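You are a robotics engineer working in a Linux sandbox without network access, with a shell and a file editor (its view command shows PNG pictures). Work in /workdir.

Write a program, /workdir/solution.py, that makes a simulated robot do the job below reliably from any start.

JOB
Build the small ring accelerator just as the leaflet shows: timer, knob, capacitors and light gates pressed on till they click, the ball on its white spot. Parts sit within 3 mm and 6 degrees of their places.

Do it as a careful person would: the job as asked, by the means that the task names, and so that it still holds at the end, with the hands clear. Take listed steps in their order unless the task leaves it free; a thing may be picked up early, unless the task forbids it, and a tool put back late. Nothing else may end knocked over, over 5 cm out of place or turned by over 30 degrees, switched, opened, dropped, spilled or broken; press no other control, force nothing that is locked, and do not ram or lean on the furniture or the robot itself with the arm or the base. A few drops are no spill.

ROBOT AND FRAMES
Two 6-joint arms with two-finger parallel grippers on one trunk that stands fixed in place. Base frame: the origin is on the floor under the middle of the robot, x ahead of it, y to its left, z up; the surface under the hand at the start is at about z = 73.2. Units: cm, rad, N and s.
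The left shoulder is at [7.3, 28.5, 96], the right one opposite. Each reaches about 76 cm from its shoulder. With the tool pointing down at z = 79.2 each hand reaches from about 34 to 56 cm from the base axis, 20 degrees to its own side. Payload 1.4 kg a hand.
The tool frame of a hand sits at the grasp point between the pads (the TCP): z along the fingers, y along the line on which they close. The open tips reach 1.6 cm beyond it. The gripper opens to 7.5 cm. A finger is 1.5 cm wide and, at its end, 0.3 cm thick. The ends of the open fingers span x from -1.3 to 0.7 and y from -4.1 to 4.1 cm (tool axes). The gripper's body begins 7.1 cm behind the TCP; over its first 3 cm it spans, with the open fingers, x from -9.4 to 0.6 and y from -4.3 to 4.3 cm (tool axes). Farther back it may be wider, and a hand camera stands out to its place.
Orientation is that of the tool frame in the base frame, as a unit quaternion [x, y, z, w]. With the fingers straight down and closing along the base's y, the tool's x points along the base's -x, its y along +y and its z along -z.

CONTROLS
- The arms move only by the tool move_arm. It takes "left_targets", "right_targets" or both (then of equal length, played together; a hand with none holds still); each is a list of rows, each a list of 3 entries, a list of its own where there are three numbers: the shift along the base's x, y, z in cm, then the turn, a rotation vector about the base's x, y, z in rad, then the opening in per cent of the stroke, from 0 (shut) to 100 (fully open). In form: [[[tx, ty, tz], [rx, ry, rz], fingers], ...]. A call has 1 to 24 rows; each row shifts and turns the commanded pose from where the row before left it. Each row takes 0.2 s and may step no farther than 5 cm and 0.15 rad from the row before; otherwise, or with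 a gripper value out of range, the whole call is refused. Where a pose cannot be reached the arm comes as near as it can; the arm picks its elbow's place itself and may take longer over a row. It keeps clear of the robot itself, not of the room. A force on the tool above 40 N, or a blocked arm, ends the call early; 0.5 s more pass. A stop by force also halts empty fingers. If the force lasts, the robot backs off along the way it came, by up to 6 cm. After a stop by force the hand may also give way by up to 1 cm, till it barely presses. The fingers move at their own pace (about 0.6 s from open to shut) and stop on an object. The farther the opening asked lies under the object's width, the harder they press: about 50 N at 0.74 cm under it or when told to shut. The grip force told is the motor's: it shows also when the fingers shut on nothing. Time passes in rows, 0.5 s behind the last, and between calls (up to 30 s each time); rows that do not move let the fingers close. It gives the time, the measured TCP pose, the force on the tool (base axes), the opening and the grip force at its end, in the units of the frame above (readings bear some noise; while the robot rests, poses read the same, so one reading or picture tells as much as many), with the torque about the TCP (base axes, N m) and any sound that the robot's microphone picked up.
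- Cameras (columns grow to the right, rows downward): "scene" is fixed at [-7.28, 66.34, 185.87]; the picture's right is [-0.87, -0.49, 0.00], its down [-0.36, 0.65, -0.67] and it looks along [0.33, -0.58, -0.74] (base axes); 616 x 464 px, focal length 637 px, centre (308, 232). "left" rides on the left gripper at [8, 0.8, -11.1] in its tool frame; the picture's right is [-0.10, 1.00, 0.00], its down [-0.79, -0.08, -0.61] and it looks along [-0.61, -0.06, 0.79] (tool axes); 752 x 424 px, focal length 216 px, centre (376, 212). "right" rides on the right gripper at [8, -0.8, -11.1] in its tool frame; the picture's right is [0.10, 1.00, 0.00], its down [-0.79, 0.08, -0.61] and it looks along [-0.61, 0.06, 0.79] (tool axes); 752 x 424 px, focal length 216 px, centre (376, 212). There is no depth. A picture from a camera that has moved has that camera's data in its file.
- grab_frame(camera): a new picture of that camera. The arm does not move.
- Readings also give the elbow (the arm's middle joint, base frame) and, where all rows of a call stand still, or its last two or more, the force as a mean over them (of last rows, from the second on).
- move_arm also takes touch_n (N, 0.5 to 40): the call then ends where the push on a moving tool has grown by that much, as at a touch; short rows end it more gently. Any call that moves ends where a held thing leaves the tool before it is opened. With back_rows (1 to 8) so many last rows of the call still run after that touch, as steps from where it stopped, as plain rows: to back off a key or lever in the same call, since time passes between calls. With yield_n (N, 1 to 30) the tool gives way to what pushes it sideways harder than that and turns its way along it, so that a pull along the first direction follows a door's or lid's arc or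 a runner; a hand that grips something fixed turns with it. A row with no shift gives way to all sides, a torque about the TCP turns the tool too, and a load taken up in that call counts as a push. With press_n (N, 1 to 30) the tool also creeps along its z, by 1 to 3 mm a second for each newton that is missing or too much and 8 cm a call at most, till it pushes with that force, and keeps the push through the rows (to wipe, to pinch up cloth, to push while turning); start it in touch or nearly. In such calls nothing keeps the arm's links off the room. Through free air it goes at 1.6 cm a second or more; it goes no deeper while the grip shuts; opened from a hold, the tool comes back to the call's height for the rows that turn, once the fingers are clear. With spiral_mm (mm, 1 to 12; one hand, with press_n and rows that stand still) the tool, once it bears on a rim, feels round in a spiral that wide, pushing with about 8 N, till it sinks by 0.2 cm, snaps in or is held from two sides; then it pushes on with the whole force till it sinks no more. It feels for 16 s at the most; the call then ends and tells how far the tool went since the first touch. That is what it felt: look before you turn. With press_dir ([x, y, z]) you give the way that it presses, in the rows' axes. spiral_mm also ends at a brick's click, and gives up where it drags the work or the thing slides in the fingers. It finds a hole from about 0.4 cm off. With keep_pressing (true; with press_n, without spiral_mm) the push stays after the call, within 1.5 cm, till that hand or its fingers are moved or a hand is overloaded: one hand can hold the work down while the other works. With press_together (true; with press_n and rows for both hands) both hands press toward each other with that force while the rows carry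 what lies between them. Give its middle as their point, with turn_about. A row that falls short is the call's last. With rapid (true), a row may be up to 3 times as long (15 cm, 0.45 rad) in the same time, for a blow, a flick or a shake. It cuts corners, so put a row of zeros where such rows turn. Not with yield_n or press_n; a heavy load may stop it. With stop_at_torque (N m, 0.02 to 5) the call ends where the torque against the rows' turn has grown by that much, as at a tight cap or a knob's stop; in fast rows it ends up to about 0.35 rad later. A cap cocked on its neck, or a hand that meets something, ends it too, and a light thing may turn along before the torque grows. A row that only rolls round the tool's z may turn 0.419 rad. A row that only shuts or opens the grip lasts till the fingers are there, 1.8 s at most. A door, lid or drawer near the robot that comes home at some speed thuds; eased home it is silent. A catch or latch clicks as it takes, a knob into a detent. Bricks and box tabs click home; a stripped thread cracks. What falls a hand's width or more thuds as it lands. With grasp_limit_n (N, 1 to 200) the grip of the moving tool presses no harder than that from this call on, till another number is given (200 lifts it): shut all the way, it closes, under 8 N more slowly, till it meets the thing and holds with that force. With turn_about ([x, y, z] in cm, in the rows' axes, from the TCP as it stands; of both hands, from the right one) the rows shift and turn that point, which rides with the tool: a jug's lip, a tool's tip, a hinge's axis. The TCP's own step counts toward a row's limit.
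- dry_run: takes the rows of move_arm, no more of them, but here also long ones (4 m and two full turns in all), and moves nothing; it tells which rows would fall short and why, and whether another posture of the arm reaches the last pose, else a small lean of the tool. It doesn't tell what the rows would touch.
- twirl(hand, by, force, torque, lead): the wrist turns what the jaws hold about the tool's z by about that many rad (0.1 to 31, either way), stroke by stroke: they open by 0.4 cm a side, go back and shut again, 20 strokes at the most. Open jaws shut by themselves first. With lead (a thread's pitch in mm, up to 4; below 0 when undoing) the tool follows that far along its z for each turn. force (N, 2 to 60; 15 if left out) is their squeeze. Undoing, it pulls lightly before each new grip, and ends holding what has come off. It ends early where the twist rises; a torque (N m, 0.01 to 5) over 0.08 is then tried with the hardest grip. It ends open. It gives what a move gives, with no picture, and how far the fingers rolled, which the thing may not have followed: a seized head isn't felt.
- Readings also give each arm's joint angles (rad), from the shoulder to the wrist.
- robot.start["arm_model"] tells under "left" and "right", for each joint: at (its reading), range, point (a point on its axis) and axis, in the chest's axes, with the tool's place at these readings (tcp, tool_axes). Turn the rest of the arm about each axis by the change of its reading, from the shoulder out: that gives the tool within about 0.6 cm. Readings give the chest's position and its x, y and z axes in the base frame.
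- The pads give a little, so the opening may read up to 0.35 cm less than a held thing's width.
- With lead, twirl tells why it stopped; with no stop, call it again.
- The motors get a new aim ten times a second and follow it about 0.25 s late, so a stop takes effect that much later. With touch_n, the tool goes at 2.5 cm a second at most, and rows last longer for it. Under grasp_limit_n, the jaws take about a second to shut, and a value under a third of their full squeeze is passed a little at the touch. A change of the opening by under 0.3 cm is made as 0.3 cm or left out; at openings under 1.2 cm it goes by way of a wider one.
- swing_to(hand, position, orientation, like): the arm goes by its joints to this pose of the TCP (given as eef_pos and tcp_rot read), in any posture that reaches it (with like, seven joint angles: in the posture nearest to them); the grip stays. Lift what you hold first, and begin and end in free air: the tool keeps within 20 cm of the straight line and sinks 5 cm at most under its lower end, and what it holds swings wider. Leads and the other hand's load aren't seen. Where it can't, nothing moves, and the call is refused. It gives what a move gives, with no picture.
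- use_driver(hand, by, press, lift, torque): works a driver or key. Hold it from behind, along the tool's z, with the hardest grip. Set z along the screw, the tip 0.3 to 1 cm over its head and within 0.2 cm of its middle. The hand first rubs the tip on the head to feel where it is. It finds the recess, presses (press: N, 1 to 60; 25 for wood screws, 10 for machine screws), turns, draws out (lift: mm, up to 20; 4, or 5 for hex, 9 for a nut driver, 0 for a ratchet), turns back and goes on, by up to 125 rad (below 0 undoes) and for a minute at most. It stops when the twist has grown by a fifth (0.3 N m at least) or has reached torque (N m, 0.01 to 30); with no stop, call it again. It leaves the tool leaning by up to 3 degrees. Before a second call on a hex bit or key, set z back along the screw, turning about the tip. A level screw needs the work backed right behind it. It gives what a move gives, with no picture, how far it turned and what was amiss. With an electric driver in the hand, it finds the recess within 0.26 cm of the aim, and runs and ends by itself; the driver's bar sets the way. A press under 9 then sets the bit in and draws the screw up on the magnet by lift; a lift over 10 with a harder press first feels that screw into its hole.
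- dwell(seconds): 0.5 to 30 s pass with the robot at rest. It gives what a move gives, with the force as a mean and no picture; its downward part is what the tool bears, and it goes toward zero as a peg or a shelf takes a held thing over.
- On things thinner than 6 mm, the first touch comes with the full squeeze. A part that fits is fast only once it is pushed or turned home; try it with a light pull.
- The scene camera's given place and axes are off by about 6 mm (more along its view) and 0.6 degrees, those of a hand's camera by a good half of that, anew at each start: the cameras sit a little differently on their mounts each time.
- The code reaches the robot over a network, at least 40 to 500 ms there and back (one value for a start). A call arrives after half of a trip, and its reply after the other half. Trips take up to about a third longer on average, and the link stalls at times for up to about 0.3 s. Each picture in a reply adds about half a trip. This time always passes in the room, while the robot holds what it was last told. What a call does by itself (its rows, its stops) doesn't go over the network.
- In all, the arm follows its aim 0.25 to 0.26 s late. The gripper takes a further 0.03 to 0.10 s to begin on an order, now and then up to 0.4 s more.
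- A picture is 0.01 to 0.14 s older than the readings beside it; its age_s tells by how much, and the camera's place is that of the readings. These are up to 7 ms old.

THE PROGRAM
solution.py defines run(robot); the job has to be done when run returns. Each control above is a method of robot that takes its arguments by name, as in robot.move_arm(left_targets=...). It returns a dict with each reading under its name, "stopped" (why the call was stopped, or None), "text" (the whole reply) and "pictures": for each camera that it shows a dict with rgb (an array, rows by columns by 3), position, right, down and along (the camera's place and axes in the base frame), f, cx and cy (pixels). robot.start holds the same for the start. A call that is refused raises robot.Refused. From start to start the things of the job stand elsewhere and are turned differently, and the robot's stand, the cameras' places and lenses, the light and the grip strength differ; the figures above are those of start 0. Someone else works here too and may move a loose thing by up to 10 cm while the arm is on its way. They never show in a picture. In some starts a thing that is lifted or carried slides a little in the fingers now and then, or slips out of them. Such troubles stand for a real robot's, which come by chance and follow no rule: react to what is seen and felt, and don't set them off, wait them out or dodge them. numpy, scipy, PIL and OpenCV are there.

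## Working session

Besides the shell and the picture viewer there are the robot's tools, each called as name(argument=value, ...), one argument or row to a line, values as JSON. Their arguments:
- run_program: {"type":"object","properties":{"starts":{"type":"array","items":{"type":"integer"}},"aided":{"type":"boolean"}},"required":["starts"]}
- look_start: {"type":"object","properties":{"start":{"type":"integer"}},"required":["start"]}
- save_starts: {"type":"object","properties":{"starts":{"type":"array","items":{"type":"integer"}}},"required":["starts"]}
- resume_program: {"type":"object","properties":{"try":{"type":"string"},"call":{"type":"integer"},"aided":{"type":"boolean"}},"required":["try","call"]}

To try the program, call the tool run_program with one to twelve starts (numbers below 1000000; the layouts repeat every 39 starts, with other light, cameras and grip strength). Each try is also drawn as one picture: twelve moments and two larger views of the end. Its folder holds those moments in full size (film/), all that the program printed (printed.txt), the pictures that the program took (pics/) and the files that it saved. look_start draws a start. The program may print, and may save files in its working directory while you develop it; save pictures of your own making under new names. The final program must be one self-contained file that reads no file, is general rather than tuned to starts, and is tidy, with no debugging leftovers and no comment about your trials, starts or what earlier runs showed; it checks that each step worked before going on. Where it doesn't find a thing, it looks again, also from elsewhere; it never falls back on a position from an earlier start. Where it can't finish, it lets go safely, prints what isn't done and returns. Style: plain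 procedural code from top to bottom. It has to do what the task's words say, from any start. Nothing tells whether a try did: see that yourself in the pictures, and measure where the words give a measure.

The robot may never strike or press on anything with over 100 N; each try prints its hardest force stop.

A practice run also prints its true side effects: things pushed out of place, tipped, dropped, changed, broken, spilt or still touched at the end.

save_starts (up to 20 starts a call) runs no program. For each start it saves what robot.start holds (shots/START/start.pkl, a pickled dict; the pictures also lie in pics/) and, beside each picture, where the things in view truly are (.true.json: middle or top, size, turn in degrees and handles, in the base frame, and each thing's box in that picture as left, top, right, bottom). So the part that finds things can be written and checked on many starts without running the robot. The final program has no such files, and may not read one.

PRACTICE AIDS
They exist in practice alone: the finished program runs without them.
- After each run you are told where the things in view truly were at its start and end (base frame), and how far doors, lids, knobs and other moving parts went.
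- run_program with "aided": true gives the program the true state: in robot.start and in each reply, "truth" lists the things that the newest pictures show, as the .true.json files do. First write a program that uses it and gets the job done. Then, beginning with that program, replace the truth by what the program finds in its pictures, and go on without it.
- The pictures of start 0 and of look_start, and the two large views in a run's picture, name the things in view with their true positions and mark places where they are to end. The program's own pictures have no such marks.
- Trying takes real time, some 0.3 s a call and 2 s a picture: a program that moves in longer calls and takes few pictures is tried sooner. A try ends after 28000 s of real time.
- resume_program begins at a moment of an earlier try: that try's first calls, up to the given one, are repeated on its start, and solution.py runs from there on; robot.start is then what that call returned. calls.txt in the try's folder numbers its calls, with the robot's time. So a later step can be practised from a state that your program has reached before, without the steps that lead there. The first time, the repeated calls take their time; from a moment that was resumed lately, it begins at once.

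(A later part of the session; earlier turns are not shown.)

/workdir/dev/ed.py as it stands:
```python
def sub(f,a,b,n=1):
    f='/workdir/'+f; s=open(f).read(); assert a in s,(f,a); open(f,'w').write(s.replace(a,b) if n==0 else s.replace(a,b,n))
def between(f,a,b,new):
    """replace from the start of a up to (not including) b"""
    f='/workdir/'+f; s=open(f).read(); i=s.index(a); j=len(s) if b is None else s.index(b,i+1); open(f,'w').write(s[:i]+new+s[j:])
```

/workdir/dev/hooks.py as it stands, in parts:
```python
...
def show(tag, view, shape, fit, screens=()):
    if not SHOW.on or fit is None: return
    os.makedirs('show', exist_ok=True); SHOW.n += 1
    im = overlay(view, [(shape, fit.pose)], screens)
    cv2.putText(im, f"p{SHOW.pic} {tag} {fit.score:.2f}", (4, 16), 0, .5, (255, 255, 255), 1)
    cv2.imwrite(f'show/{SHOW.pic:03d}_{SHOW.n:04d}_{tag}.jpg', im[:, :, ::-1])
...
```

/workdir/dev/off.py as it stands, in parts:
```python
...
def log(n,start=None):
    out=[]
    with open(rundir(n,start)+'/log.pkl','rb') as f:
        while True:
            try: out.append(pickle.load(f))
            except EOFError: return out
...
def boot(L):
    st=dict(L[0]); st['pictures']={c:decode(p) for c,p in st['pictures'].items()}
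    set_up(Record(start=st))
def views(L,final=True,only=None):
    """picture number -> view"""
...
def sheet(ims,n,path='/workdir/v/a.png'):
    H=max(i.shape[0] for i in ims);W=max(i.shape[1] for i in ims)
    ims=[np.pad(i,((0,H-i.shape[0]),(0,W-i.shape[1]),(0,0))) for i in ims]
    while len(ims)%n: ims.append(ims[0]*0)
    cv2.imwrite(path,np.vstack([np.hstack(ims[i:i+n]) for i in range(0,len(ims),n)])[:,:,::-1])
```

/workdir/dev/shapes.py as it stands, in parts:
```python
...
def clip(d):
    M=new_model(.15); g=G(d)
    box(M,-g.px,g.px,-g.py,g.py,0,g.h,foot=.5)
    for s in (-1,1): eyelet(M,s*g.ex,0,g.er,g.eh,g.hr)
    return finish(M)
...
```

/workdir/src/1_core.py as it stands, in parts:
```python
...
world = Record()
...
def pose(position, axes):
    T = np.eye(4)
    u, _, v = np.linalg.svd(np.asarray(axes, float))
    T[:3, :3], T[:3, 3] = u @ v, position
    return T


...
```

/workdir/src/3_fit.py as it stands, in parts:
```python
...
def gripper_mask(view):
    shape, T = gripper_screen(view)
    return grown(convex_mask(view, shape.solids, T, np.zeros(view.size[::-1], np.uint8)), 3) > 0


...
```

View /workdir/v/a.png

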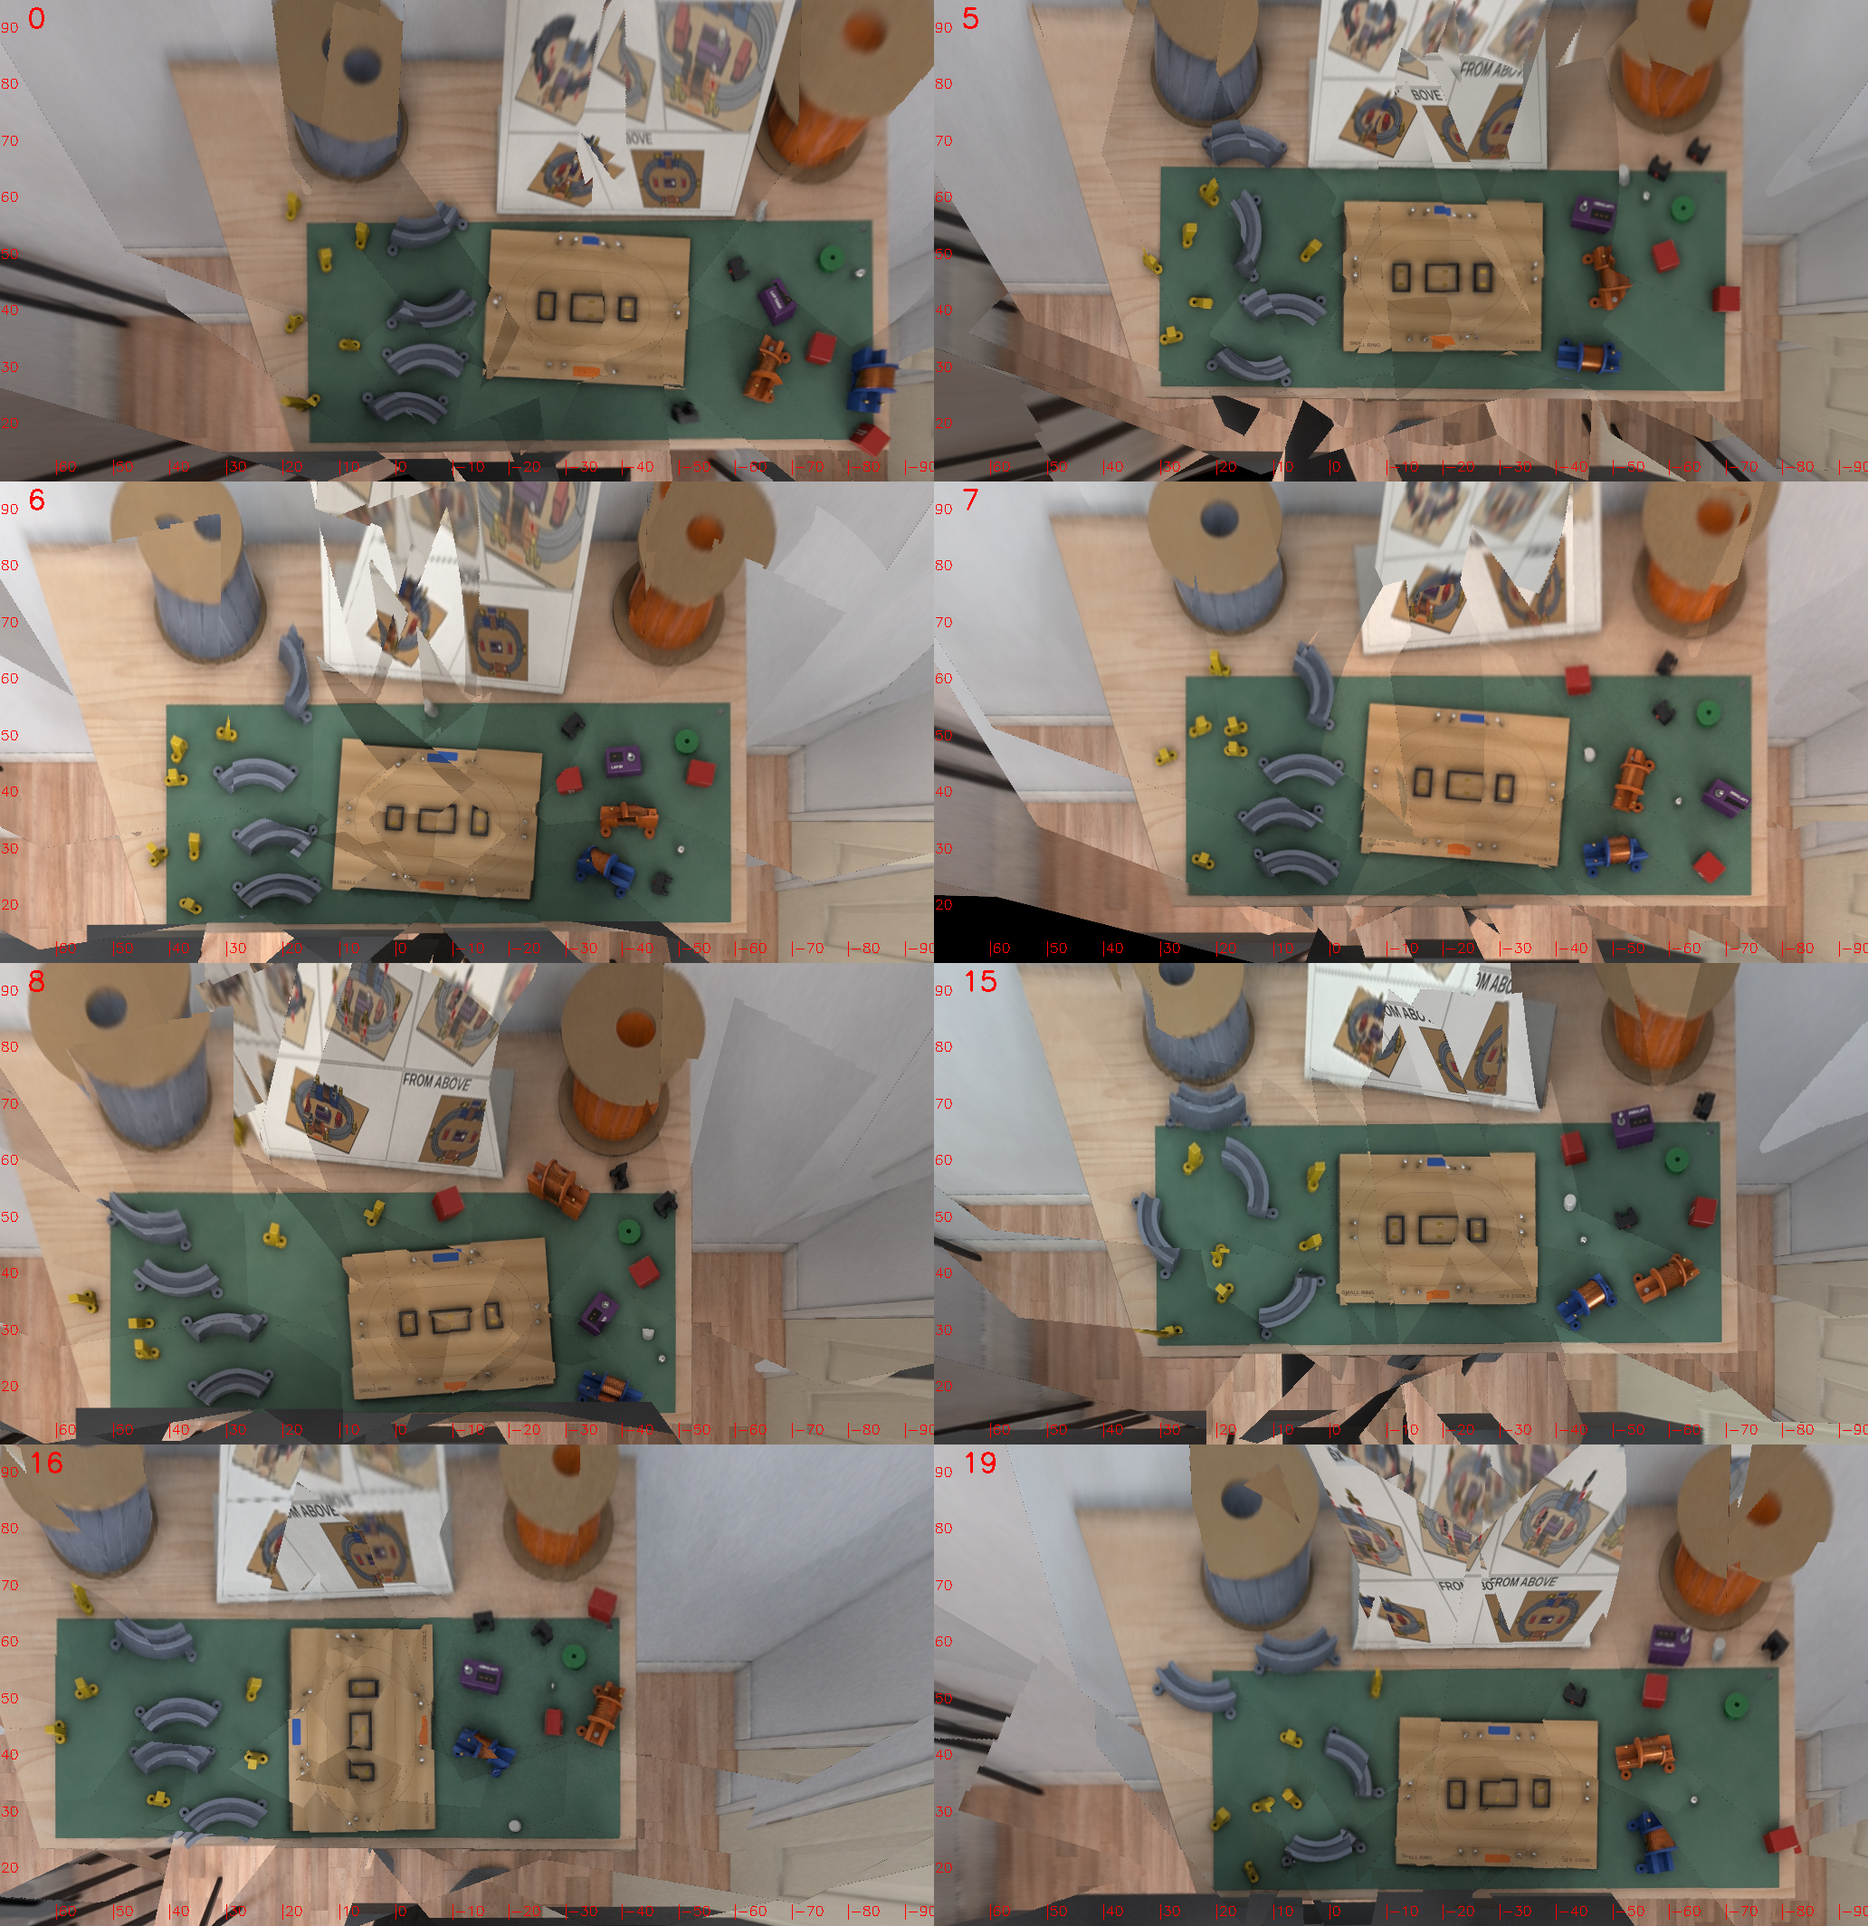

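```bash
cd /workdir/dev
cat > t.py <<'EOF'
from off import *
ims=[]
for s in (0,5,6,7,8,15,16,19):
    L=log(8,s); boot(L); V=views(L); b=world.state[-3:]
    im=np.full((480,960,3),255,np.uint8); refs=[]
    for v in list(V.values())[-8:]:
        u,w=np.meshgrid(np.arange(752),np.arange(424)); d=np.dstack([(u-v.centre[0])/v.focal,(w-v.centre[1])/v.focal,u*0+1])@v.pose[:3,:3].T
        P=v.pose[:3,3]+d*((73.2-v.pose[2,3])/np.minimum(d[...,2:],-1e-3))
        ok=(abs(P[...,0]-b[0]-5)<20)&(abs(P[...,1]-b[1])<48)&~gripper_mask(v)
        l=np.log(cv2.GaussianBlur(v.light,(0,0),.8)+.002)/2.2
        mat=ok&(l[...,1]-l[...,0]>.15)&(l[...,1]-l[...,2]>.05); ref=np.median(l[mat],0); refs.append(np.exp(ref)*255)
        f=l[ok]-ref+np.log(np.array([60,92,74])/255); c=(np.exp(f)*255).clip(0,255).astype(np.uint8)
        x=f[:,0]-f[:,1]; y=f[:,2]-f[:,1]; z=f.max(1)
        im[(240-y*160).clip(0,479).astype(int),(200+x*160).clip(0,479).astype(int)]=c
        k=(abs(x)<.45)&(abs(y)<.5)
        im[(-z[k]*180).clip(0,479).astype(int),(720+(x-y)[k]*300).clip(480,959).astype(int)]=c[k]
    for t in np.arange(-1,1.6,.5): cv2.putText(im,'|%.1f'%t,(int(200+t*160)-2,470),0,.4,(0,0,0),1); cv2.putText(im,'%.1f-'%t,(0,int(240-t*160)+4),0,.4,(0,0,0),1); cv2.putText(im,'%.1f-'%-(t+1),(480,int((t+1)*180)+4),0,.4,(0,0,0),1);cv2.putText(im,'|%.1f'%t,(int(720+t*300)-2,470),0,.4,(0,0,0),1) if abs(t)<.8 else 0
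    print(s,np.array(refs)[[0,1,3,4,5,7]].round().astype(int).tolist()); ims.append(im)
sheet([ims[i] for i in (0,1,3,4,5,7)],2)
EOF
python t.py
```

```text
0 [[64, 84, 73], [51, 66, 57], [62, 81, 69], [66, 86, 74], [69, 90, 78], [63, 81, 70]]
5 [[73, 95, 83], [64, 85, 73], [69, 90, 78], [63, 82, 70], [63, 82, 70], [72, 93, 80]]
6 [[80, 105, 91], [83, 108, 93], [75, 98, 84], [57, 73, 62], [71, 90, 76], [68, 87, 73]]
7 [[68, 90, 77], [72, 94, 82], [69, 91, 79], [73, 91, 76], [79, 99, 83], [79, 98, 82]]
8 [[60, 79, 67], [83, 107, 90], [65, 84, 72], [62, 80, 67], [66, 84, 71], [65, 84, 71]]
15 [[76, 104, 91], [73, 100, 88], [63, 87, 75], [67, 89, 78], [74, 98, 85], [70, 93, 82]]
16 [[72, 96, 86], [71, 95, 85], [71, 95, 84], [63, 84, 74], [62, 84, 74], [65, 87, 77]]
19 [[70, 95, 84], [64, 87, 77], [54, 74, 65], [65, 85, 73], [73, 95, 82], [71, 92, 80]]
```

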